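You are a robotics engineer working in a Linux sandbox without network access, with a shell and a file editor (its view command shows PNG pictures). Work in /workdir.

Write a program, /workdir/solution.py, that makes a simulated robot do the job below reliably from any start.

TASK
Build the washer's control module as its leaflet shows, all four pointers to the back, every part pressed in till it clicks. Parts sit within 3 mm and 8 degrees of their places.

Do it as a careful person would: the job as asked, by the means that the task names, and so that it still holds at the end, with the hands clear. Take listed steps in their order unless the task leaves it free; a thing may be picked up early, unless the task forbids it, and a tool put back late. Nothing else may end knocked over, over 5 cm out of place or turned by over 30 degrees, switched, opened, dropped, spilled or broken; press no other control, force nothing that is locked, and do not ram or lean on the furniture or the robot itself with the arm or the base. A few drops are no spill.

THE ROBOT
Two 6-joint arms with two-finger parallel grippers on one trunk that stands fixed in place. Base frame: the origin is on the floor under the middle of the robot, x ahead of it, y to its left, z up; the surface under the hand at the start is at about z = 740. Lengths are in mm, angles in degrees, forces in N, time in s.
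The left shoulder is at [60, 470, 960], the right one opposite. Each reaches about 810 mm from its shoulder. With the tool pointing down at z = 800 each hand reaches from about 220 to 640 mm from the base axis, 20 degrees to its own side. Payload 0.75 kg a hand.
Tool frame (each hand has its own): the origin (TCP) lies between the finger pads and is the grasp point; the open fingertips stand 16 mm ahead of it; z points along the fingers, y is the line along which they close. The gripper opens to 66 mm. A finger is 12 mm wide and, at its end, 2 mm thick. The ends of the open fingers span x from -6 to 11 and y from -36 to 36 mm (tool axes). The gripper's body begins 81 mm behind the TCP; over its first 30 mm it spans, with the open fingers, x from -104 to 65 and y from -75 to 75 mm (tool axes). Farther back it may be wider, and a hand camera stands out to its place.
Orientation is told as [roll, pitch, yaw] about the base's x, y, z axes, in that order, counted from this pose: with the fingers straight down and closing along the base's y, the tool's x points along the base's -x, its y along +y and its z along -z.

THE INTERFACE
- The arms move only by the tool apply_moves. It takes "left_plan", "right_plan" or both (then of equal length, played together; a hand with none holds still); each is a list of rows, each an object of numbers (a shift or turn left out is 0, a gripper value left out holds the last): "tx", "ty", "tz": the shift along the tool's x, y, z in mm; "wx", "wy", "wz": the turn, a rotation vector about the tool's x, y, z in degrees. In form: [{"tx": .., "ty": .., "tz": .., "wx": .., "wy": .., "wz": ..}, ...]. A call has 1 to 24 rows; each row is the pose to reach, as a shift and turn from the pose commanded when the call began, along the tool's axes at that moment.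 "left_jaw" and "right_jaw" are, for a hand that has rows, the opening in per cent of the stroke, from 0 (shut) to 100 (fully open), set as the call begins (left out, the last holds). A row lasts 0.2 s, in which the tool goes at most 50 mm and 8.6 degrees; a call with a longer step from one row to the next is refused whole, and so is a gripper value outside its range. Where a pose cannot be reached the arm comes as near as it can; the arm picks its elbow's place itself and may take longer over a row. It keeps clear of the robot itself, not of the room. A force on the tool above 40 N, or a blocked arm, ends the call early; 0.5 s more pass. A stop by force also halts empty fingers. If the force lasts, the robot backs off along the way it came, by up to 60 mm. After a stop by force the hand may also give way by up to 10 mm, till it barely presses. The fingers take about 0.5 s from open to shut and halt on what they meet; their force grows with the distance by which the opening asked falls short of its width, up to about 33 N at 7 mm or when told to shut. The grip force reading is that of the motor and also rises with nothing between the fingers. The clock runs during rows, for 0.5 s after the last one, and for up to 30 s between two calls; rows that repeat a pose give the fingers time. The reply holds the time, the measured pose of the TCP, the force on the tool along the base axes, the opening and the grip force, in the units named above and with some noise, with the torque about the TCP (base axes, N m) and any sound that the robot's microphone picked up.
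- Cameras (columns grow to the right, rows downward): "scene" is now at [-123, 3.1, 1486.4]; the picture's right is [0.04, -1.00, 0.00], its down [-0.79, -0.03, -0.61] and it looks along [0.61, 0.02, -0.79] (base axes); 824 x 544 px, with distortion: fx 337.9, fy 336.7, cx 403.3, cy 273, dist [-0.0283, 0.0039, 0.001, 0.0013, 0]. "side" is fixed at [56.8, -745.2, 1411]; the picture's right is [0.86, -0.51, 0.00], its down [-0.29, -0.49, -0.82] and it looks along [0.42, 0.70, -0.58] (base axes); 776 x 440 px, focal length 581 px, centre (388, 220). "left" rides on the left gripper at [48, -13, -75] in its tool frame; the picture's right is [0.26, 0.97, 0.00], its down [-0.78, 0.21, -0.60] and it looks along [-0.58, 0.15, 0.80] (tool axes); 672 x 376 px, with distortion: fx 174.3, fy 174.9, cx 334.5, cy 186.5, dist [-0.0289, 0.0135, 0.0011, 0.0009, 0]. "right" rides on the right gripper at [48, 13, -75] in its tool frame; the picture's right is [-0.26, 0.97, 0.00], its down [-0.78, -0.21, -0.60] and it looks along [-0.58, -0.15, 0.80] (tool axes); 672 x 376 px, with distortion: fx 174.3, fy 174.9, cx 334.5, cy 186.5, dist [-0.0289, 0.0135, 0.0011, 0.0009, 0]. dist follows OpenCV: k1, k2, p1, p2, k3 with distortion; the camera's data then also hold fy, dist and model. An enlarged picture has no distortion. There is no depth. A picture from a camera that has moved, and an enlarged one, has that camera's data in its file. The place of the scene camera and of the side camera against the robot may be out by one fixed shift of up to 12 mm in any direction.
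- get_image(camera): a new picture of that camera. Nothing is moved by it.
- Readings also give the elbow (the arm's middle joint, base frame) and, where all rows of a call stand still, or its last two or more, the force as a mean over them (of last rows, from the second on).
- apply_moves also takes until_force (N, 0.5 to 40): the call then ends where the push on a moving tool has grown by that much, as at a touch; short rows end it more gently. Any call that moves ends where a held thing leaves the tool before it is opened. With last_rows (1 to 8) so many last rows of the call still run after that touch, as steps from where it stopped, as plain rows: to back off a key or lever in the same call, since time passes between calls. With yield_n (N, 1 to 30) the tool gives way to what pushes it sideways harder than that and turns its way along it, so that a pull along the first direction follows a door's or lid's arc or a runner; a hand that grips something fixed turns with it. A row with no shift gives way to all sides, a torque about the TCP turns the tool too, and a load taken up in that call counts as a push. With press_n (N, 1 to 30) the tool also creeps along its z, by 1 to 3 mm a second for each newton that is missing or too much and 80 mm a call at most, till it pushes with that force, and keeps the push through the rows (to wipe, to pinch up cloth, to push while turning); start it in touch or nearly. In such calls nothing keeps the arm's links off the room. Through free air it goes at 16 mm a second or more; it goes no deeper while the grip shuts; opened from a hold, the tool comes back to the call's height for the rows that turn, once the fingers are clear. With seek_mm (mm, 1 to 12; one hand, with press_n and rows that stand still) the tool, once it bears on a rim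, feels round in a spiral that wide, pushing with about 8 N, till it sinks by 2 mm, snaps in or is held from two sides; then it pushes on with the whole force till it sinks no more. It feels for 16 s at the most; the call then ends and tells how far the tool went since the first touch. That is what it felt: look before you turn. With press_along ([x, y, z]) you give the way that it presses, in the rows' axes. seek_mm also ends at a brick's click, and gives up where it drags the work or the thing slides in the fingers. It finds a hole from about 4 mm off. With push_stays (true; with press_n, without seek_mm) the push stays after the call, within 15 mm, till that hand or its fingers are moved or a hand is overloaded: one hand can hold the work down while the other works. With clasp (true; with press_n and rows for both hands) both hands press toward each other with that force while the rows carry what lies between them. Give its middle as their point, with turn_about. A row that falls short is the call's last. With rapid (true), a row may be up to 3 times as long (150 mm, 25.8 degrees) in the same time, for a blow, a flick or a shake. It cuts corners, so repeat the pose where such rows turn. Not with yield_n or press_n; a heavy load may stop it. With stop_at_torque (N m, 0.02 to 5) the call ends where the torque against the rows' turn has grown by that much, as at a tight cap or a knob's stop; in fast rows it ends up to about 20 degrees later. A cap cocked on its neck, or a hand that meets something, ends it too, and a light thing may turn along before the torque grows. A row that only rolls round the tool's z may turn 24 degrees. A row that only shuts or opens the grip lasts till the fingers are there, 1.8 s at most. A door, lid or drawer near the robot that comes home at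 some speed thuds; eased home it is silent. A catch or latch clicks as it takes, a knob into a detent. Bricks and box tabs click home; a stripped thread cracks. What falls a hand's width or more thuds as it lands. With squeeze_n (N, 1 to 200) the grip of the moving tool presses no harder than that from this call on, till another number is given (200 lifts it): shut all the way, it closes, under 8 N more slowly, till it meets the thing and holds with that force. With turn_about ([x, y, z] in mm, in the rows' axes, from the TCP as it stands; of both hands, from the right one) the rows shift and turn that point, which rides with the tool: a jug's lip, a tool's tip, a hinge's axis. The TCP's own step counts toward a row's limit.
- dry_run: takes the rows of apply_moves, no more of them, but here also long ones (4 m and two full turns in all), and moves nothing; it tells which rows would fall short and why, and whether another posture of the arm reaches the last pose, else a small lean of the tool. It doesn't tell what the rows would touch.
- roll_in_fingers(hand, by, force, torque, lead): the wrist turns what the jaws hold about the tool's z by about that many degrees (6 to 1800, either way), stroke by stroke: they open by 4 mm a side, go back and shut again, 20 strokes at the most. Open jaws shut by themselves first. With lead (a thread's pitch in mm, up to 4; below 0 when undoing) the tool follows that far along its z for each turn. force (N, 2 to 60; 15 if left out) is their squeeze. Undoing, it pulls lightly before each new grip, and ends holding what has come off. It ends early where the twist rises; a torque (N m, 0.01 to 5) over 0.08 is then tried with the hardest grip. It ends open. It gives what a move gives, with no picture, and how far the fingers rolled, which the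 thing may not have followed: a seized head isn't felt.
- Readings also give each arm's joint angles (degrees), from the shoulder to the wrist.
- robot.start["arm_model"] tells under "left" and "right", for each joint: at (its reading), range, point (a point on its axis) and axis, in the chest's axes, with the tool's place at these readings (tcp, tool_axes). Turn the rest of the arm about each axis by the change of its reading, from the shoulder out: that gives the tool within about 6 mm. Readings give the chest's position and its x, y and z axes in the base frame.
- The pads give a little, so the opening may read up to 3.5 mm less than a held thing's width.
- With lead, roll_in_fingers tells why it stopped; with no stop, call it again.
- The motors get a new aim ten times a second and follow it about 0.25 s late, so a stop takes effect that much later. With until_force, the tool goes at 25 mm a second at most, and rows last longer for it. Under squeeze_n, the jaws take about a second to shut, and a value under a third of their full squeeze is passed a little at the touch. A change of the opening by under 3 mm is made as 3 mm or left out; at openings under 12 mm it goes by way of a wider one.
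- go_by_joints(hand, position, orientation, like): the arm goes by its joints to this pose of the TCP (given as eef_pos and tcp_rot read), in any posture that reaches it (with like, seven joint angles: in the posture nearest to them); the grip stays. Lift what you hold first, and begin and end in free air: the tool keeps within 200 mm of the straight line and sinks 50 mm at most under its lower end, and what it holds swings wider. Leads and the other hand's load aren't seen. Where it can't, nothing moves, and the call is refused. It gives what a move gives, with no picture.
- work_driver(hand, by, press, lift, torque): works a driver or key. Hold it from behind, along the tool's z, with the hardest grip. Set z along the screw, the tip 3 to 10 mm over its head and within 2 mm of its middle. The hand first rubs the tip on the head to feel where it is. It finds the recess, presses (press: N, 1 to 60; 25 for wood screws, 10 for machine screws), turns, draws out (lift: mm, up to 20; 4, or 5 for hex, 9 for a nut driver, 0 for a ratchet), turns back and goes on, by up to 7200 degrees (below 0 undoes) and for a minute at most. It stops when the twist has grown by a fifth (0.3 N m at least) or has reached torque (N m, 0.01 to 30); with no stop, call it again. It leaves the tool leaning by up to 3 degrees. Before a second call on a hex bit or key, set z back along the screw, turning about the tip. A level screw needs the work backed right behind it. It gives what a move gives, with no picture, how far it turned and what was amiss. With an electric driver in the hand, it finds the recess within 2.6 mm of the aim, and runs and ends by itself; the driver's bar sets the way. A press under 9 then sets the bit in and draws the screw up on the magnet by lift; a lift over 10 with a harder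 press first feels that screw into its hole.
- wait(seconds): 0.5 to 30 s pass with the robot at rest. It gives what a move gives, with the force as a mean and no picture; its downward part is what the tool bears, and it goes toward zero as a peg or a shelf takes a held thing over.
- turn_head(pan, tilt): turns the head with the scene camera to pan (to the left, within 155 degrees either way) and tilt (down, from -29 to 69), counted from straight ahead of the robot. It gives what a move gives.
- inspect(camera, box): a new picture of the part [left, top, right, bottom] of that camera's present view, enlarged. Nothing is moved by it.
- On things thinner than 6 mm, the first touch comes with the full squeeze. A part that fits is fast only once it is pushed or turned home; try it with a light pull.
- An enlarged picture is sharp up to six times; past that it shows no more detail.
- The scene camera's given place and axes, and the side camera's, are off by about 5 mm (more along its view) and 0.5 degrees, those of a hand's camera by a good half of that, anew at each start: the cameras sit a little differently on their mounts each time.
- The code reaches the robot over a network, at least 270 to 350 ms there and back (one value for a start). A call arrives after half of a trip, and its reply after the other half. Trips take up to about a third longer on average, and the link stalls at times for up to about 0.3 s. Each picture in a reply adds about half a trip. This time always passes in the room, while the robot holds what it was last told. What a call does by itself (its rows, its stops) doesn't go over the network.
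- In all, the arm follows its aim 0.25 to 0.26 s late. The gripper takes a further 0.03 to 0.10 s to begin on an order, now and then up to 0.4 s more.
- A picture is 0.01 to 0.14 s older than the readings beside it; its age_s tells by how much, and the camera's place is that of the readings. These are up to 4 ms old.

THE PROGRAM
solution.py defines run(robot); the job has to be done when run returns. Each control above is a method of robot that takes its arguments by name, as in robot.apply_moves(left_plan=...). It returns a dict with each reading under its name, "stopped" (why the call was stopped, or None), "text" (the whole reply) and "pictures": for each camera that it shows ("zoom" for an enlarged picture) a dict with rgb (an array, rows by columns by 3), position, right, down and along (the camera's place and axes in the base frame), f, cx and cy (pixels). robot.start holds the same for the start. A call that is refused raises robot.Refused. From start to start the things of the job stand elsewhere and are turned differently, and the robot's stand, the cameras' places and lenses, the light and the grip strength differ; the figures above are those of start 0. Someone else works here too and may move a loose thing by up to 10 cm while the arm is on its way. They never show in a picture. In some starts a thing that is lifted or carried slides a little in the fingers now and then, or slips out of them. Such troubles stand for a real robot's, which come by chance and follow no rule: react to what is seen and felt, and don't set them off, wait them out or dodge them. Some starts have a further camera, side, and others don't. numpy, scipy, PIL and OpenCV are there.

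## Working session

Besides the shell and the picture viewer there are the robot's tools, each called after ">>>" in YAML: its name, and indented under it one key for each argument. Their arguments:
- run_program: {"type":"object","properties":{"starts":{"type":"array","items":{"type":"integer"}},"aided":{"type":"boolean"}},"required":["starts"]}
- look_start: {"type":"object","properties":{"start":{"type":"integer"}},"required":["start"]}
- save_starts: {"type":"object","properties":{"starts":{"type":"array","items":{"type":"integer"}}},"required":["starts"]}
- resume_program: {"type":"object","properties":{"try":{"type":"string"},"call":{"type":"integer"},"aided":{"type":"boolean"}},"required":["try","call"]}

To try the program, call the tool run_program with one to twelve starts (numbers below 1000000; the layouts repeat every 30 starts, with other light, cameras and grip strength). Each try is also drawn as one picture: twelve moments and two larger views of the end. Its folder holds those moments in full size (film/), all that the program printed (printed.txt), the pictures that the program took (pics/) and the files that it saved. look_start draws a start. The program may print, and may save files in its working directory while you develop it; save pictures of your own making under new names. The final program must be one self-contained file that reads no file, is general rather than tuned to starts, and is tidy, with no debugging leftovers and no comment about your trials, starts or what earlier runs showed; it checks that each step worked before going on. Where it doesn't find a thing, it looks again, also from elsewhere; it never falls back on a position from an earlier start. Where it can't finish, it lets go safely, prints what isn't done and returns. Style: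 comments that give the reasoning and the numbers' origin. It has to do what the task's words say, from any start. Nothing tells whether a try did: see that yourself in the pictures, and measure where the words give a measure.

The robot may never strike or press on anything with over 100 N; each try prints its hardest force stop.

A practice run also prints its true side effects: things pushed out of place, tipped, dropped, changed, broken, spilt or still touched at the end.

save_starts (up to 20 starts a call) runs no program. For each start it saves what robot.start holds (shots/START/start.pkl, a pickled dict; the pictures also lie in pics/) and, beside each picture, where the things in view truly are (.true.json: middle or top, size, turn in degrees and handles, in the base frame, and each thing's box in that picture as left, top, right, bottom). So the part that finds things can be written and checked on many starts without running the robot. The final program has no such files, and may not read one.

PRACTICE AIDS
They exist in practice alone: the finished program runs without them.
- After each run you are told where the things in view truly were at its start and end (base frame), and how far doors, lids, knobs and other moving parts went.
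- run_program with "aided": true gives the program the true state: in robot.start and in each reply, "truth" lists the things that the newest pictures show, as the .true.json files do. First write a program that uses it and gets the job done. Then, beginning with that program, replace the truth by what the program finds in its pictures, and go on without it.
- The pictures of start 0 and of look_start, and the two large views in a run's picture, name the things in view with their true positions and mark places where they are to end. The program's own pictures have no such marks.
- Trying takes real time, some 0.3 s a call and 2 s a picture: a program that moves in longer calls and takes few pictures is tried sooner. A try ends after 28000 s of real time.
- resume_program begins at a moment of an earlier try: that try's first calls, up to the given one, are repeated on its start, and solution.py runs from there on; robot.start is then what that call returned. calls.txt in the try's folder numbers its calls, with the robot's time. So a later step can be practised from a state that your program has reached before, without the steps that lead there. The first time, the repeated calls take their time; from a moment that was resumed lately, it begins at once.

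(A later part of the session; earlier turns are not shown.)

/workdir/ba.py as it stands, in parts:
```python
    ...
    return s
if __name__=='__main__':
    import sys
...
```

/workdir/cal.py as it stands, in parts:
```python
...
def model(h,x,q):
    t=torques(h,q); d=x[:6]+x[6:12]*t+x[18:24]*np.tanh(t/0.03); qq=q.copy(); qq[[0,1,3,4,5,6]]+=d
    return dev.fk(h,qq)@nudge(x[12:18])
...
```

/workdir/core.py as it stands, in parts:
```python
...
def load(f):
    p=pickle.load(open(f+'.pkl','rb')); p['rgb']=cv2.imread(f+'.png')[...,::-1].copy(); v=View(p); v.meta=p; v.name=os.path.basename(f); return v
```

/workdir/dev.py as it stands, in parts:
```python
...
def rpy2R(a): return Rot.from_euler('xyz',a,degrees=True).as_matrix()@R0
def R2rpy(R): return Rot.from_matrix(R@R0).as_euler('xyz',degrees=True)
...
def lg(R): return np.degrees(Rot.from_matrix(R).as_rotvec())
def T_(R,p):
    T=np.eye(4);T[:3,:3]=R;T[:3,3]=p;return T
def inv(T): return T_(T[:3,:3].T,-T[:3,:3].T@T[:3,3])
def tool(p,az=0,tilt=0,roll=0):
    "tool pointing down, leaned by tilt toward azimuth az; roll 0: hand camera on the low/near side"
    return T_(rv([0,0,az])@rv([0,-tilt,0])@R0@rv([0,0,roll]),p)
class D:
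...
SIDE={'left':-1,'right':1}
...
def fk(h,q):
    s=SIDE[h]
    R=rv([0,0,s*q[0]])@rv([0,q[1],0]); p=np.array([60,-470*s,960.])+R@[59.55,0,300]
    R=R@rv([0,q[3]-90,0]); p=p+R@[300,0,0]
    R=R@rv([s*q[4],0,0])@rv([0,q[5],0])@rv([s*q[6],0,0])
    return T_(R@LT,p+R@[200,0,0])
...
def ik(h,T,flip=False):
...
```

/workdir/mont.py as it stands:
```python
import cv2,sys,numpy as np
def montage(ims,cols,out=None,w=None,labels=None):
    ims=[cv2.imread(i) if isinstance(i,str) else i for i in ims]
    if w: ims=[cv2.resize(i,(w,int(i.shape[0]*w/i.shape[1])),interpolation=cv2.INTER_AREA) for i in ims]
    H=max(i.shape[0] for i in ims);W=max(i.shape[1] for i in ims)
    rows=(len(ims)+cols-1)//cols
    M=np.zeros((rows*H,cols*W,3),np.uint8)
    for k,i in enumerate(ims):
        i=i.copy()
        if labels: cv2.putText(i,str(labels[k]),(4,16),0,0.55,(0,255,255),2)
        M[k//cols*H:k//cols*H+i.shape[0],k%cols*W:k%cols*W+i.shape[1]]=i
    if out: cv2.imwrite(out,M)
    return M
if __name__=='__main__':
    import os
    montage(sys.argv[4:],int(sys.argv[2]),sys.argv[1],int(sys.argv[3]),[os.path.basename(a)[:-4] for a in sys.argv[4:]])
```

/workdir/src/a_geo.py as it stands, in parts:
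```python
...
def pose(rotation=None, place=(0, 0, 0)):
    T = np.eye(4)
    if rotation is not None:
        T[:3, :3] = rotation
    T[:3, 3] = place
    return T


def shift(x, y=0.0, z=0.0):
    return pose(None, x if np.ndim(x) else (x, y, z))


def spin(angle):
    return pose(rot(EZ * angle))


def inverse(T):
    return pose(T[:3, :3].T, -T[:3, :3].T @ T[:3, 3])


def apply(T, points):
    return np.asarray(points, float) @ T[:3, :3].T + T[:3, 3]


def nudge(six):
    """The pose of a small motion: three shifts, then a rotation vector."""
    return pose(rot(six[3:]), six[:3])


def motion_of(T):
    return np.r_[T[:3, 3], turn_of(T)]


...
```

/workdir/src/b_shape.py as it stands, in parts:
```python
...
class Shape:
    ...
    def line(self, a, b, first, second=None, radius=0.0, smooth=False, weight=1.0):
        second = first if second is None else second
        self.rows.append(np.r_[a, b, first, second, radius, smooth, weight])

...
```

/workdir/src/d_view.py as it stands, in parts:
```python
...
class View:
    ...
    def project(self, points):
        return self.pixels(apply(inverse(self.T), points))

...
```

```bash
cd /workdir; R=$(ls -d runs/* | tail -1); echo $R; cat > fr.py <<'E'
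from dev import *
import sys
np.set_printoptions(precision=2,suppress=True,linewidth=200,formatter={'float':lambda x:f'{x:6.2f}'})
L=pickle.load(open(sys.argv[1]+'/fr.pkl','rb')); h='left'; q0=L[0][1]; I=[0,1,3,4,5,6]
for tag,qc,r in L:
    T=T_(rpy2R(r[h+'_tcp_rot']),r[h+'_eef_pos']); q=ik(h,T)
    J=[]
    for j in I:
        e=np.zeros(7);e[j]=1e-3; T2=fk(h,q+e); J.append(np.r_[(T2[:3,3]-T[:3,3])/1000,np.radians(lg(T2[:3,:3]@T[:3,:3].T))]/np.radians(1e-3))
    tau=-np.array(J)@np.r_[r[h+'_contact_force'],r[h+'_moment']]
    print(f'{tag:8s}',f'{(qc-q0)[0]:5.2f}',(qc-q)[I],tau)
E
python3 fr.py $R;  python3 mont.py tmp/m.png 3 660 $R/g?.png $R/own0.png
```

```text
runs/006_start0
start     0.00 [  0.18  -0.03  -0.04  -0.10  -0.16   0.03] [  0.11   0.92   0.94   0.22   0.05   0.00]
ramp      0.25 [  0.21  -0.03  -0.34   0.28   0.25  -0.14] [  0.03   0.93   0.42   0.17  -0.13   0.05]
ramp      0.50 [  0.10  -0.15  -0.60   0.07   0.17   0.17] [  0.44   0.15  -1.14  -0.16  -0.61  -0.02]
ramp      0.75 [  0.18  -0.11  -0.89   0.39   0.44   0.03] [  0.65   0.08  -1.57  -0.22  -0.83  -0.00]
ramp      1.00 [  0.06  -0.20  -0.82   0.29   0.07  -0.09] [  0.38  -0.04  -1.48  -0.23  -0.80   0.01]
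ramp      1.25 [  0.24  -0.18  -0.76  -0.37   0.14  -0.05] [  0.98  -0.25  -1.99  -0.22  -1.04   0.01]
ramp      1.50 [  0.25  -0.13  -0.81  -0.28   0.37   0.29] [  0.78  -0.21  -1.79  -0.25  -0.91  -0.02]
ramp      1.75 [  0.18  -0.08  -1.11   0.19   0.61  -0.02] [  0.52   0.37  -1.16  -0.19  -0.69  -0.04]
ramp      2.00 [  0.15  -0.31  -0.67  -0.12   0.21   0.29] [  0.45  -0.17  -1.98  -0.31  -0.96   0.03]
ramp      1.75 [ -0.17  -0.61  -0.35  -0.24  -0.15  -0.19] [  0.54   0.05  -1.33  -0.17  -0.78  -0.01]
ramp      1.50 [ -0.33  -0.89  -0.03  -0.03  -0.41  -0.29] [ -0.60   0.33   0.14  -0.08   0.00  -0.02]
ramp      1.25 [ -0.23  -1.14   0.11  -0.17  -0.40  -0.40] [ -0.10   0.78   1.06   0.15   0.22  -0.05]
ramp      1.00 [ -0.33  -1.36   0.09   0.16  -0.28  -0.58] [ -0.55   0.71   1.66   0.28   0.63   0.01]
ramp      0.75 [ -0.33  -1.65   0.07   0.06  -0.37  -0.55] [ -0.60  -0.05   1.22   0.07   0.68  -0.07]
ramp      0.50 [ -0.26  -1.87   0.18  -0.05  -0.40  -0.45] [  0.24  -0.13   1.03   0.22   0.38  -0.03]
ramp      0.25 [ -0.17  -2.06   0.18  -0.39  -0.26  -0.01] [ -0.81  -0.62   1.30   0.13   0.89  -0.01]
ramp      0.00 [ -0.33  -2.30   0.25  -0.29  -0.42  -0.21] [ -1.02  -0.60   1.37   0.06   0.99  -0.04]
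ramp     -0.25 [ -0.23  -2.54   0.27  -0.45  -0.32  -0.18] [ -0.69  -0.61   1.41   0.07   0.93  -0.08]
ramp     -0.50 [ -0.12  -2.56   0.31  -0.51  -0.18  -0.11] [ -0.66  -0.37   1.74   0.22   1.03  -0.01]
ramp     -0.75 [ -0.13  -2.75   0.42  -0.63  -0.36   0.29] [ -0.52  -1.07   0.97   0.13   0.88   0.04]
ramp     -1.00 [ -0.23  -2.73   0.29  -0.05  -0.33  -0.08] [ -0.70  -0.69   1.55   0.16   0.99  -0.03]
ramp     -1.25 [ -0.25  -2.66   0.33  -0.23  -0.47  -0.23] [ -0.70  -0.93   1.39   0.12   1.01  -0.03]
ramp     -1.50 [ -0.15  -2.74   0.44  -0.48  -0.32  -0.01] [ -0.31  -0.70   1.40   0.19   0.83  -0.04]
ramp     -1.75 [ -0.08  -2.68   0.47  -0.80  -0.28   0.51] [ -0.92  -1.29   0.88   0.04   0.92   0.02]
ramp     -2.00 [ -0.32  -2.60   0.17  -0.07  -0.14  -0.16] [ -0.70  -0.40   1.67   0.20   0.96  -0.01]
ramp     -1.75 [ -0.06  -2.29  -0.22   0.41   0.24  -0.45] [ -0.04  -0.98   0.01   0.02   0.38   0.04]
ramp     -1.50 [  0.13  -2.01  -0.47   0.60   0.46  -0.44] [  0.07  -0.89  -0.01  -0.02   0.33  -0.00]
ramp     -1.25 [  0.16  -1.72  -0.62  -0.21  -0.04   0.08] [  0.71  -1.04  -1.51  -0.20  -0.48   0.01]
ramp     -1.00 [  0.07  -1.50  -0.77   0.14   0.05   0.09] [  0.35  -0.38  -1.03  -0.19  -0.33  -0.00]
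ramp     -0.75 [  0.20  -1.23  -0.73  -0.33   0.14   0.39] [  0.43  -1.25  -1.92  -0.35  -0.54  -0.00]
ramp     -0.50 [  0.26  -0.97  -0.95   0.01   0.42   0.09] [  0.58  -0.44  -1.33  -0.20  -0.55   0.01]
ramp     -0.25 [  0.15  -0.71  -0.94   0.12   0.27  -0.22] [  1.03  -0.57  -1.70  -0.11  -0.79   0.06]
ramp      0.00 [  0.18  -0.45  -0.82  -0.21   0.28   0.24] [  1.12  -0.66  -1.87  -0.21  -0.89   0.01]
wait      0.00 [  0.18  -0.51  -0.63  -0.34   0.24   0.32] [  0.48  -0.13  -1.30  -0.16  -0.63   0.01]
wait      0.00 [  0.17  -0.53  -0.51  -0.44   0.16   0.43] [  0.41  -0.00  -1.28  -0.22  -0.63  -0.03]
wait      0.00 [  0.17  -0.53  -0.48  -0.47   0.25   0.47] [  0.52  -0.30  -1.23  -0.16  -0.56  -0.00]
wait      0.00 [  0.14  -0.55  -0.47  -0.30   0.23   0.30] [  0.51   0.00  -0.90  -0.09  -0.50   0.01]
big       2.00 [  0.28  -0.18  -0.72  -0.34   0.39   0.69] [  0.60  -0.29  -1.90  -0.28  -0.92   0.01]
back      0.00 [ -0.24  -2.20  -0.16   0.21   0.13  -0.52] [ -0.74   0.03   1.70   0.11   0.91  -0.09]
wait      0.00 [ -0.21  -2.12  -0.28   0.26   0.17  -0.56] [ -0.39  -0.09   1.80   0.30   0.89   0.01]
big      -2.00 [ -0.12  -2.57   0.14  -0.25   0.02   0.08] [ -0.21  -0.70   1.05   0.19   0.78   0.02]
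back      0.00 [  0.22  -0.56  -0.78   0.04   0.12   0.46] [  0.70  -0.76  -2.28  -0.31  -0.94   0.04]
wait      0.00 [  0.19  -0.55  -0.67   0.08   0.13   0.44] [  0.55  -0.82  -1.69  -0.20  -0.61   0.07]
big       2.00 [  0.26  -0.12  -0.84  -0.12   0.46   0.56] [  0.77   0.03  -1.94  -0.23  -1.07   0.01]
back      0.00 [ -0.12  -2.14   0.30  -0.49  -0.31   0.14] [ -0.82  -0.31   1.64   0.11   1.01  -0.06]
wait      0.00 [ -0.09  -2.06   0.18  -0.45  -0.26   0.10] [ -0.37  -0.87   0.69   0.04   0.60  -0.01]
big      -2.00 [ -0.19  -2.49   0.06  -0.09  -0.13  -0.27] [ -0.63  -0.42   1.71   0.18   0.95  -0.05]
back      0.00 [  0.10  -0.46  -0.55  -0.14  -0.08   0.32] [  0.23  -0.09  -1.18  -0.16  -0.50   0.04]
wait      0.00 [  0.03  -0.53  -0.42  -0.05  -0.16   0.21] [  0.80   0.14  -0.68   0.05  -0.49   0.04]
big       2.00 [  0.11  -0.22  -0.73  -0.17   0.01   0.23] [  0.49  -0.10  -1.89  -0.27  -0.97   0.03]
dither    0.00 [ -0.01  -2.11  -0.38   0.20   0.20  -0.30] [ -0.14  -0.25   0.62   0.06   0.37  -0.03]
big       2.00 [  0.14  -0.17  -0.73  -0.02   0.30   0.16] [  1.21  -0.20  -1.83  -0.13  -1.05   0.03]
dither2   0.00 [ -0.01  -1.79  -0.37  -0.32   0.03   0.20] [  0.14  -1.23  -0.86  -0.15  -0.17  -0.00]
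big       2.00 [  0.12  -0.06  -1.08   0.34   0.34  -0.26] [  0.31  -0.31  -1.72  -0.19  -0.73   0.10]
dither    0.00 [  0.05  -1.93  -0.21  -0.15   0.12   0.36] [ -0.33  -0.58   0.22  -0.00   0.26   0.02]
big       2.00 [  0.27  -0.09  -0.82  -0.17   0.38   0.55] [  1.26  -0.22  -1.97  -0.14  -1.12   0.05]
dither2   0.00 [ -0.01  -1.34  -0.51  -0.30   0.06   0.06] [ -0.10  -1.23  -1.01  -0.24  -0.09   0.02]
big      -2.00 [ -0.20  -2.64   0.23  -0.12  -0.32  -0.50] [ -0.54  -0.35   1.93   0.28   1.01  -0.04]
dither    0.00 [ -0.07  -0.63  -0.47   0.10   0.10  -0.48] [  0.47   0.60  -0.36  -0.01  -0.39  -0.02]
big      -2.00 [ -0.17  -2.58   0.19  -0.62  -0.23   0.54] [ -0.39  -1.33   0.81   0.12   0.78   0.02]
dither2   0.00 [ -0.04  -0.98  -0.34  -0.01  -0.10   0.04] [  0.26   0.02  -0.15  -0.03  -0.23  -0.05]
big      -2.00 [ -0.29  -2.70   0.32  -0.14  -0.52  -0.29] [ -1.12  -0.61   1.58   0.09   1.11  -0.04]
dither    0.00 [ -0.01  -0.70  -0.42  -0.20  -0.03   0.14] [  0.42   0.16  -0.23  -0.01  -0.30  -0.02]
big      -2.00 [ -0.30  -2.57   0.13  -0.09  -0.35  -0.46] [ -0.51  -0.75   1.26   0.14   0.82  -0.01]
dither2   0.00 [ -0.01  -1.29  -0.32  -0.40  -0.22  -0.08] [  0.24  -0.34  -0.84  -0.14  -0.33  -0.01]
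```

```bash
cd /workdir; python3 - <<'E'
from dev import *
np.set_printoptions(precision=2,suppress=True,linewidth=200,formatter={'float':lambda x:f'{x:6.2f}'})
L=pickle.load(open('runs/006_start0/fr.pkl','rb')); h='left'; q0=L[0][1]; I=[0,1,3,4,5,6]
for tag,qc,r in L[:44]:
    T=T_(rpy2R(r[h+'_tcp_rot']),r[h+'_eef_pos']); q=np.array(r[h+'_joint angles']); e=inv(T)@fk(h,q)
    print(f'{tag:8s}',f'{(qc-q0)[0]:5.2f}',(qc-q)[I],np.r_[e[:3,3],lg(e[:3,:3])])
E
```

```text
start     0.00 [  0.20  -0.07   0.04  -0.13  -0.15   0.12] [ -0.26  -0.25   0.16   0.03  -0.00   0.03]
ramp      0.25 [  0.25  -0.02  -0.31   0.12   0.20   0.07] [ -0.04   0.28   0.06  -0.05   0.08   0.03]
ramp      0.50 [  0.10  -0.17  -0.56  -0.03   0.15   0.32] [  0.11  -0.07   0.07  -0.01   0.05   0.06]
ramp      0.75 [  0.25  -0.22  -0.81   0.22   0.40   0.27] [  0.26   0.37   0.78  -0.10   0.12   0.06]
ramp      1.00 [  0.10  -0.27  -0.76   0.37   0.05  -0.08] [ -0.29   0.17   0.46  -0.05  -0.04   0.04]
ramp      1.25 [  0.25  -0.22  -0.71  -0.48   0.20   0.07] [  0.16  -0.32   0.18   0.06   0.06   0.02]
ramp      1.50 [  0.30  -0.17  -0.76  -0.33   0.35   0.32] [ -0.22   0.22   0.34  -0.04   0.02  -0.06]
ramp      1.75 [  0.25  -0.12  -1.01   0.02   0.50   0.27] [ -0.36   0.39   0.29  -0.11   0.07   0.07]
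ramp      2.00 [  0.20  -0.37  -0.66  -0.13   0.15   0.32] [  0.07   0.61   0.54  -0.12   0.03   0.01]
ramp      1.75 [ -0.15  -0.62  -0.31  -0.38  -0.10   0.07] [  0.07  -0.23   0.06   0.06   0.08   0.13]
ramp      1.50 [ -0.30  -0.87  -0.06  -0.13  -0.35  -0.18] [  0.13   0.07   0.02   0.04   0.07   0.02]
ramp      1.25 [ -0.15  -1.12   0.19  -0.38  -0.50  -0.13] [ -0.52   0.42  -0.00  -0.08   0.08  -0.01]
ramp      1.00 [ -0.30  -1.37   0.14   0.07  -0.25  -0.38] [ -0.13  -0.15   0.08   0.04   0.04   0.10]
ramp      0.75 [ -0.25  -1.62   0.09   0.02  -0.30  -0.43] [ -0.53   0.10   0.07   0.05   0.00   0.01]
ramp      0.50 [ -0.20  -1.87   0.24  -0.13  -0.35  -0.28] [ -0.45  -0.08   0.13   0.06   0.02   0.03]
ramp      0.25 [ -0.15  -2.12   0.29  -0.48  -0.30   0.07] [ -0.18  -0.17   0.23  -0.02   0.02  -0.02]
ramp      0.00 [ -0.30  -2.37   0.34  -0.33  -0.45  -0.18] [ -0.13  -0.06   0.35  -0.03   0.01  -0.03]
ramp     -0.25 [ -0.15  -2.52   0.29  -0.38  -0.20  -0.13] [ -0.75  -0.09   0.09   0.11  -0.06   0.02]
ramp     -0.50 [ -0.10  -2.57   0.24  -0.53  -0.15  -0.08] [  0.41   0.40   0.29  -0.03   0.06   0.03]
ramp     -0.75 [ -0.15  -2.82   0.49  -0.78  -0.40   0.47] [  0.43  -0.21   0.25  -0.03   0.09   0.08]
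ramp     -1.00 [ -0.20  -2.77   0.24  -0.03  -0.25  -0.08] [  0.43   0.28   0.50  -0.00   0.05   0.04]
ramp     -1.25 [ -0.15  -2.72   0.29  -0.28  -0.40  -0.13] [  0.29   0.69   0.79  -0.05   0.09   0.03]
ramp     -1.50 [ -0.20  -2.77   0.44  -0.53  -0.35   0.02] [  0.53  -0.24   0.01  -0.01   0.04   0.05]
ramp     -1.75 [ -0.05  -2.72   0.49  -0.78  -0.20   0.47] [ -0.00  -0.08   0.35   0.05   0.01  -0.04]
ramp     -2.00 [ -0.30  -2.67   0.14  -0.13  -0.05  -0.08] [  0.64   0.10   0.58   0.01   0.10   0.06]
ramp     -1.75 [ -0.05  -2.32  -0.11   0.22   0.20  -0.33] [ -0.13  -0.26   0.05   0.00   0.06  -0.07]
ramp     -1.50 [  0.10  -2.07  -0.36   0.47   0.45  -0.28] [  0.11  -0.52   0.11   0.03   0.05   0.06]
ramp     -1.25 [  0.15  -1.82  -0.61  -0.18  -0.10   0.07] [  0.57   0.30   0.61  -0.12   0.05   0.06]
ramp     -1.00 [  0.10  -1.47  -0.76   0.07   0.15   0.22] [ -0.24  -0.31  -0.13   0.12   0.01   0.04]
ramp     -0.75 [  0.25  -1.22  -0.71  -0.38   0.20   0.47] [ -0.30  -0.05   0.04   0.06   0.01  -0.01]
ramp     -0.50 [  0.30  -0.97  -0.86  -0.13   0.45   0.32] [ -0.40  -0.26  -0.02   0.06   0.03   0.05]
ramp     -0.25 [  0.15  -0.72  -0.91   0.02   0.30  -0.13] [  0.08  -0.26   0.00   0.05   0.05   0.01]
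ramp      0.00 [  0.20  -0.47  -0.76  -0.33   0.25   0.42] [ -0.07  -0.02   0.08  -0.01   0.05   0.05]
wait      0.00 [  0.20  -0.57  -0.56  -0.43   0.25   0.52] [  0.03  -0.16   0.33   0.01   0.05   0.11]
wait      0.00 [  0.20  -0.57  -0.56  -0.43   0.25   0.52] [  0.36   0.24   0.48   0.01   0.05   0.11]
wait      0.00 [  0.20  -0.57  -0.46  -0.53   0.25   0.52] [  0.11   0.14   0.30  -0.03   0.05  -0.01]
wait      0.00 [  0.20  -0.57  -0.36  -0.53   0.25   0.52] [ -0.36  -0.17   0.13   0.04   0.09  -0.06]
big       2.00 [  0.30  -0.17  -0.66  -0.33   0.35   0.72] [ -0.49  -0.07  -0.12   0.00  -0.04  -0.01]
back      0.00 [ -0.20  -2.17  -0.16   0.07   0.15  -0.28] [ -0.04   0.16  -0.00   0.01   0.07   0.08]
wait      0.00 [ -0.20  -2.17  -0.26   0.17   0.15  -0.28] [  0.32   0.16   0.33  -0.05   0.07   0.21]
big      -2.00 [ -0.10  -2.57   0.14  -0.23   0.05   0.12] [ -0.10   0.02   0.08   0.02  -0.01   0.04]
back      0.00 [  0.20  -0.57  -0.76  -0.03   0.15   0.62] [  0.24  -0.30  -0.03   0.04   0.04   0.13]
wait      0.00 [  0.20  -0.57  -0.56  -0.03   0.05   0.62] [ -0.33  -0.16  -0.01  -0.03   0.02   0.04]
big       2.00 [  0.30  -0.17  -0.76  -0.23   0.45   0.72] [ -0.10   0.00   0.32  -0.02   0.05   0.03]
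```

View /workdir/tmp/m.png

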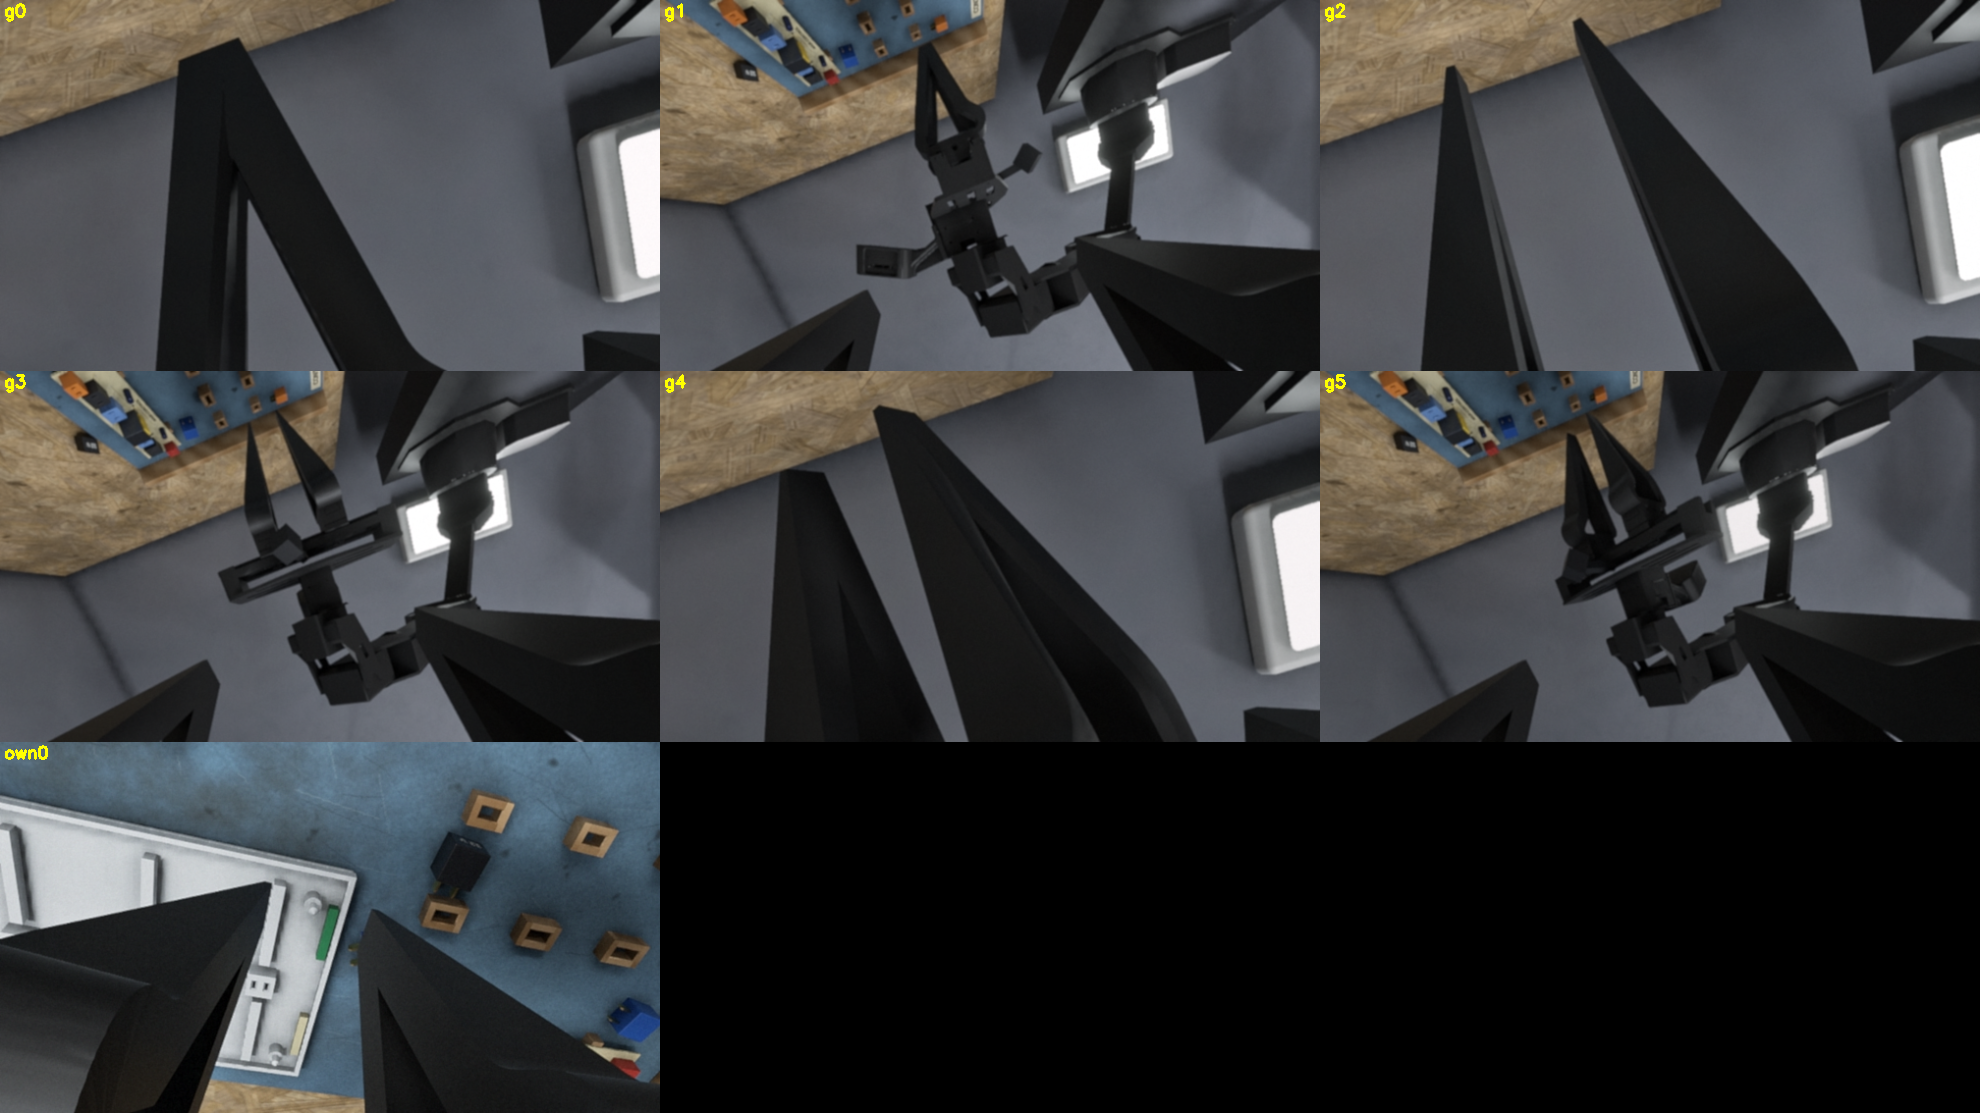

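```bash
cd /workdir; cat > grip.py <<'E'
import io,contextlib
with contextlib.redirect_stdout(io.StringIO()):
    from cal import *
X={}
for h in obs:
    sig=np.r_[[3]*6,[3]*6,3,3,3,.4,.4,.4,[1e-3]*6]
    def res(x):
        true['h']=shift(520+x[24],-30+x[25],751+x[26])@spin(x[27])
        return np.r_[np.ravel([motion_of(inverse(true[k])@model(h,x,q)@C@O)/[.5,.5,.5,.1,.1,.1] for k,n,q,C,O,Tt in obs[h]]),x[:24]/sig,x[24:]/[5,5,1,1]]
    X[h]=least_squares(res,np.zeros(28)).x
def truetool(h,r):
    return model(h,X[h],np.array(r[h+'_joint angles']))@inverse(nudge(X[h][12:18]))
def fix(v):
    h=v.meta['cam']; r=v.meta['read']; Tt=pose(dev.rpy2R(r[h+'_tcp_rot']),r[h+'_eef_pos'])
    v.T=model(h,X[h],np.array(r[h+'_joint angles']))@inverse(Tt)@v.T; v.tool=truetool('left',r); return v
def ortho(v,T,a,b,ra,rb,s,step):
    A,B=np.meshgrid(np.arange(ra[0],ra[1],1/s),np.arange(rb[0],rb[1],1/s))
    uv=v.project(apply(T,A[...,None]*a+B[...,None]*b)).astype(np.float32)
    im=cv2.remap(((v.rgb[...,::-1]/255)**0.6*255).astype(np.uint8),uv[...,0],uv[...,1],cv2.INTER_CUBIC)
    for k in range(-300,300,step):
        x=int((k-ra[0])*s); y=int((k-rb[0])*s); o=im.copy()
        cv2.line(o,(x,0),(x,2000),(0,255,255),1); cv2.line(o,(0,y),(2000,y),(0,255,255),1); im=cv2.addWeighted(im,.7,o,.3,0)
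        cv2.putText(im,str(k),(x-8,12),0,0.35,(0,255,255),1); cv2.putText(im,str(k),(2,y+4),0,0.35,(0,255,255),1)
    return im
if __name__=='__main__':
    R='runs/006_start0/'; V=[fix(load(R+f'g{i}')) for i in range(6)]
    for v in V: print(apply(inverse(v.tool),v.T[:3,3]),v.meta['read']['left_opening'])
    montage([ortho(V[0],V[0].tool@shift(0,-10,0),EX,EZ,(-35,35),(-45,25),8,10),ortho(V[2],V[2].tool@shift(3,0,0),EY,EZ,(-35,35),(-45,25),8,10),ortho(V[1],V[1].tool,EX,EZ,(-130,110),(-250,30),2.3,20),ortho(V[3],V[3].tool,EY,EZ,(-120,120),(-250,30),2.3,20)],2,'tmp/m.png')
E
python3 grip.py
```

```text
[   4.36 -159.93  -36.41] 20.2
[  -6.96 -281.25 -140.11] 20.2
[159.32   2.9  -40.51] 20.2
[ 281.    -10.89 -143.33] 20.2
[133.69  88.49 -39.65] 20.2
[ 242.04  146.   -141.69] 20.2
```

View /workdir/tmp/m.png

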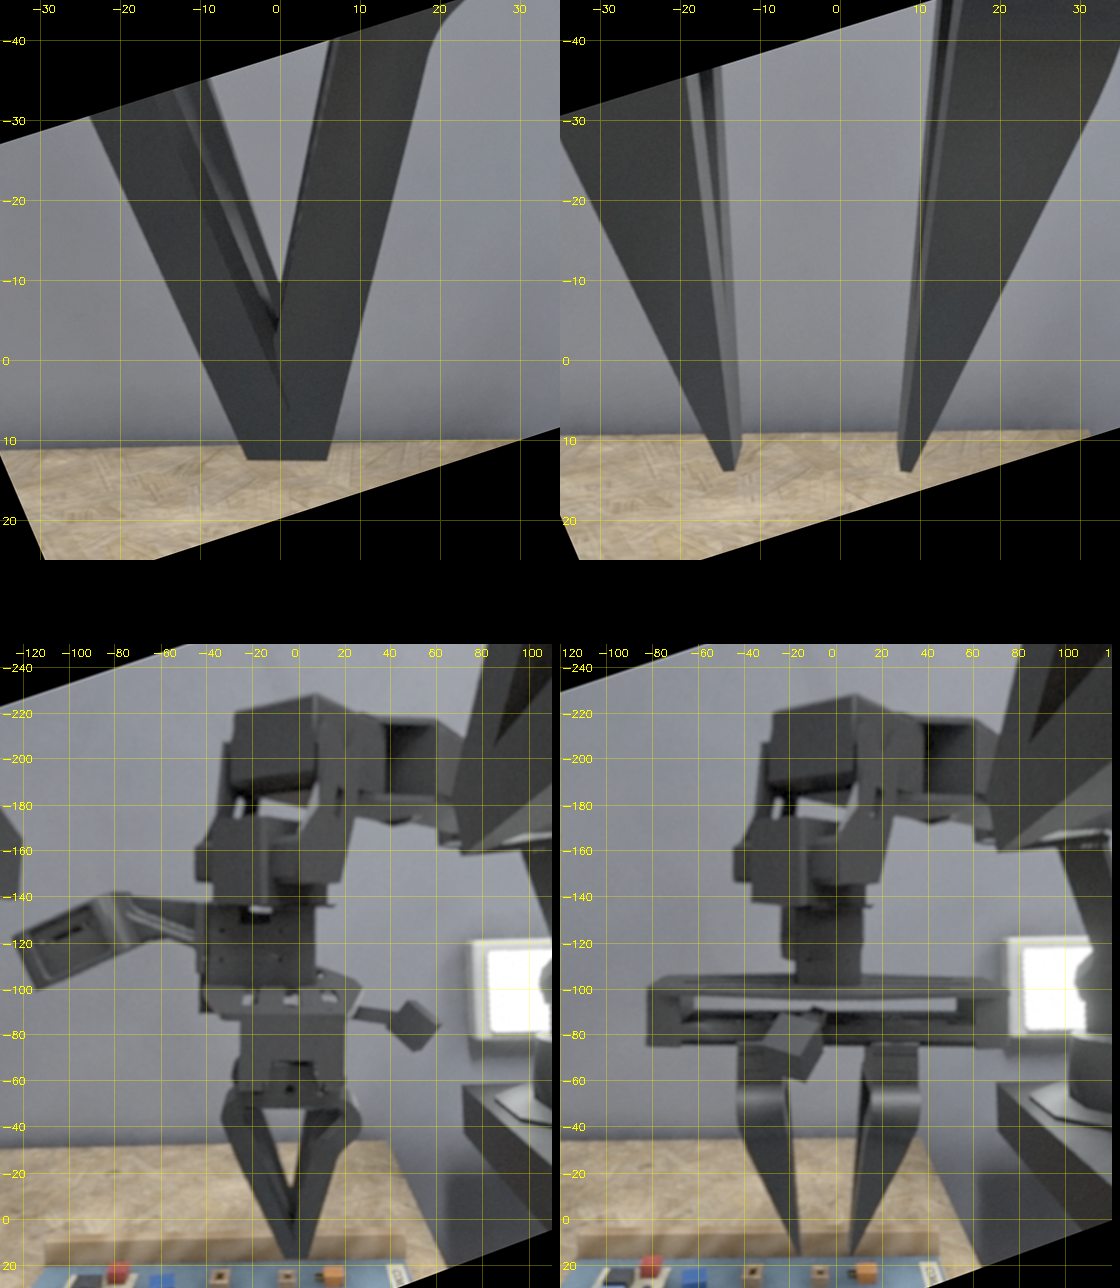

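```bash
cd /workdir
cat > exp.py <<'E'
def run(robot):
    d=D(robot); L=[]
    np.set_printoptions(precision=2,suppress=True,linewidth=200,formatter={'float':lambda x:f'{x:6.2f}'})
    def absolute(h,T):
        d.last=robot.go_by_joints(hand=h,position=T[:3,3].tolist(),orientation=R2rpy(T[:3,:3]).tolist(),like=ik(h,T).tolist()); d.cmd[h]=T
    absolute('right',tool([480,-130,850],0,42,180))
    absolute('left',tool([480,130,850],0,42,180))
    q0={h:ik(h,d.cmd[h]) for h in SIDE}; I=[0,1,3,4,5,6]
    def seq(ds):
        plan={}
        for h in SIDE:
            rows=[]
            for dq in ds:
                e=inv(d.cmd[h])@fk(h,q0[h]+dq); rows.append(dict(zip(('tx','ty','tz','wx','wy','wz'),map(float,np.r_[e[:3,3],lg(e[:3,:3])]))))
            plan[h+'_plan']=rows; d.cmd[h]=fk(h,q0[h]+ds[-1])
        d.last=robot.apply_moves(**plan)
        print(ds[-1][I],'|',*[(np.array(d.last[h+'_joint angles'])-q0[h])[I] for h in SIDE],d.pose('left')[:3,3])
    for j,st in((0,.1),(3,.2),(4,.2),(5,.2),(6,.2)):
        for a in list(range(1,9))+list(range(7,-1,-1)):
            dq=np.zeros(7); dq[j]=a*st; seq([dq])
        print()
E
cat dev.py exp.py > solution.py
```

```text
(no output)
```

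>>> run_program:
  starts: [2]

```text
start 2: the program ran to its end; ended at 94 s after 82 calls; force stops 0; side effects: none; picture: runs/007_start2/film.png
truly, at the start (base frame, mm): nylon clip middle [321.0, -22.0, 758.0], turned 52.0 degrees; nylon clip middle [358.0, -49.0, 758.0], turned 144.0 degrees; main circuit board middle [556.0, 300.0, 773.0], turned -90.0 degrees; knob circuit board middle [556.0, -160.0, 772.0], turned -90.0 degrees; black relay middle [365.0, 266.0, 759.0], turned -163.0 degrees; blue relay middle [325.0, 352.0, 759.0], turned 13.0 degrees; blue relay middle [339.0, 27.0, 759.0], turned -41.0 degrees; black relay middle [373.0, 217.0, 759.0], turned 123.0 degrees; jumper plug middle [410.0, 26.0, 757.0], turned 57.0 degrees; plug-in fuse middle [486.0, 191.0, 756.0], turned -159.0 degrees; cycle dial middle [482.0, -240.0, 760.0], turned 37.0 degrees; option knob middle [324.0, -187.0, 760.0], turned -10.0 degrees; option knob middle [500.0, -86.0, 760.0], turned 51.0 degrees; option knob middle [476.0, -145.0, 760.0], turned -14.0 degrees; display module middle [436.0, 391.0, 761.0], turned -108.0 degrees; green key middle [419.0, 153.0, 757.0], turned 36.0 degrees
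truly, at the end (base frame, mm): nylon clip middle [321.0, -22.0, 758.0], turned 52.0 degrees; nylon clip middle [358.0, -49.0, 758.0], turned 144.0 degrees; main circuit board middle [556.0, 300.0, 773.0], turned -90.0 degrees; knob circuit board middle [556.0, -160.0, 772.0], turned -90.0 degrees; black relay middle [365.0, 266.0, 759.0], turned -163.0 degrees; blue relay middle [325.0, 352.0, 759.0], turned 13.0 degrees; blue relay middle [339.0, 27.0, 759.0], turned -41.0 degrees; black relay middle [373.0, 217.0, 759.0], turned 123.0 degrees; jumper plug middle [410.0, 26.0, 757.0], turned 57.0 degrees; plug-in fuse middle [486.0, 191.0, 756.0], turned -159.0 degrees; cycle dial middle [482.0, -240.0, 760.0], turned 37.0 degrees; option knob middle [324.0, -187.0, 760.0], turned -10.0 degrees; option knob middle [500.0, -86.0, 760.0], turned 51.0 degrees; option knob middle [476.0, -145.0, 760.0], turned -14.0 degrees; display module middle [436.0, 391.0, 761.0], turned -108.0 degrees; green key middle [419.0, 153.0, 757.0], turned 36.0 degrees
0   0.00   0.00   0.00   0.20] | [ -0.01   0.97   0.30  -0.09  -0.18   0.31] [ -0.01   0.97   0.30   0.21   0.02  -0.39] [477.70 131.90 840.00]
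[  0.00   0.00   0.00   0.00   0.00   0.40] | [ -0.01   0.97   0.30  -0.09  -0.18   0.31] [ -0.01   0.97   0.30   0.21   0.02   0.31] [477.70 131.90 839.90]
[  0.00   0.00   0.00   0.00   0.00   0.60] | [ -0.01   0.97   0.30   0.01   0.12   0.41] [ -0.01   0.97   0.30   0.11   0.02   0.51] [477.70 133.10 839.80]
[  0.00   0.00   0.00   0.00   0.00   0.80] | [ -0.01   0.97   0.20   0.01   0.12   0.41] [ -0.01   0.97   0.30   0.11   0.02   0.51] [477.80 133.10 839.90]
[  0.00   0.00   0.00   0.00   0.00   1.00] | [ -0.01   0.97   0.20  -0.09   0.12   1.11] [ -0.01   0.97   0.30   0.11   0.02   0.51] [478.00 133.00 840.00]
[  0.00   0.00   0.00   0.00   0.00   1.20] | [ -0.01   0.97   0.20  -0.09   0.12   1.21] [ -0.01   0.97   0.30  -0.09  -0.08   1.41] [478.00 132.90 840.10]
[  0.00   0.00   0.00   0.00   0.00   1.40] | [ -0.01   0.97   0.20  -0.49  -0.18   1.91] [ -0.01   0.97   0.30  -0.09  -0.08   1.41] [478.50 131.80 840.40]
[  0.00   0.00   0.00   0.00   0.00   1.60] | [ -0.01   0.97   0.30  -0.49  -0.18   1.91] [ -0.01   0.97   0.30  -0.09  -0.08   1.41] [478.40 132.00 840.20]
[  0.00   0.00   0.00   0.00   0.00   1.40] | [ -0.01   0.97   0.30  -0.49  -0.18   2.01] [ -0.01   0.97   0.30  -0.19  -0.08   1.51] [478.20 132.20 840.00]
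[  0.00   0.00   0.00   0.00   0.00   1.20] | [ -0.01   0.97   0.30  -0.59  -0.18   2.01] [ -0.01   0.97   0.40  -0.19  -0.08   1.51] [478.10 132.50 839.80]
[  0.00   0.00   0.00   0.00   0.00   1.00] | [ -0.01   0.97   0.30  -0.19  -0.18   1.01] [ -0.01   0.97   0.40  -0.19  -0.08   1.51] [477.50 132.60 839.40]
[  0.00   0.00   0.00   0.00   0.00   0.80] | [ -0.01   0.97   0.30  -0.09  -0.18   1.01] [ -0.01   0.97   0.40  -0.09  -0.18   1.21] [477.50 132.60 839.40]
[  0.00   0.00   0.00   0.00   0.00   0.60] | [ -0.01   0.97   0.30  -0.09  -0.08   1.01] [ -0.01   0.97   0.40  -0.09  -0.18   0.71] [477.60 132.60 839.40]
[  0.00   0.00   0.00   0.00   0.00   0.40] | [ -0.01   0.97   0.30   0.01  -0.18   0.51] [ -0.01   0.97   0.40  -0.09  -0.18   0.71] [477.40 132.40 839.30]
[  0.00   0.00   0.00   0.00   0.00   0.20] | [ -0.01   0.97   0.30   0.11  -0.08   0.51] [ -0.01   0.97   0.30  -0.09  -0.18   0.71] [477.40 132.40 839.40]
[  0.00   0.00   0.00   0.00   0.00   0.00] | [ -0.01   0.97   0.20   0.01  -0.18   0.21] [ -0.01   0.97   0.30  -0.09  -0.18   0.11] [477.50 132.20 839.40]
```

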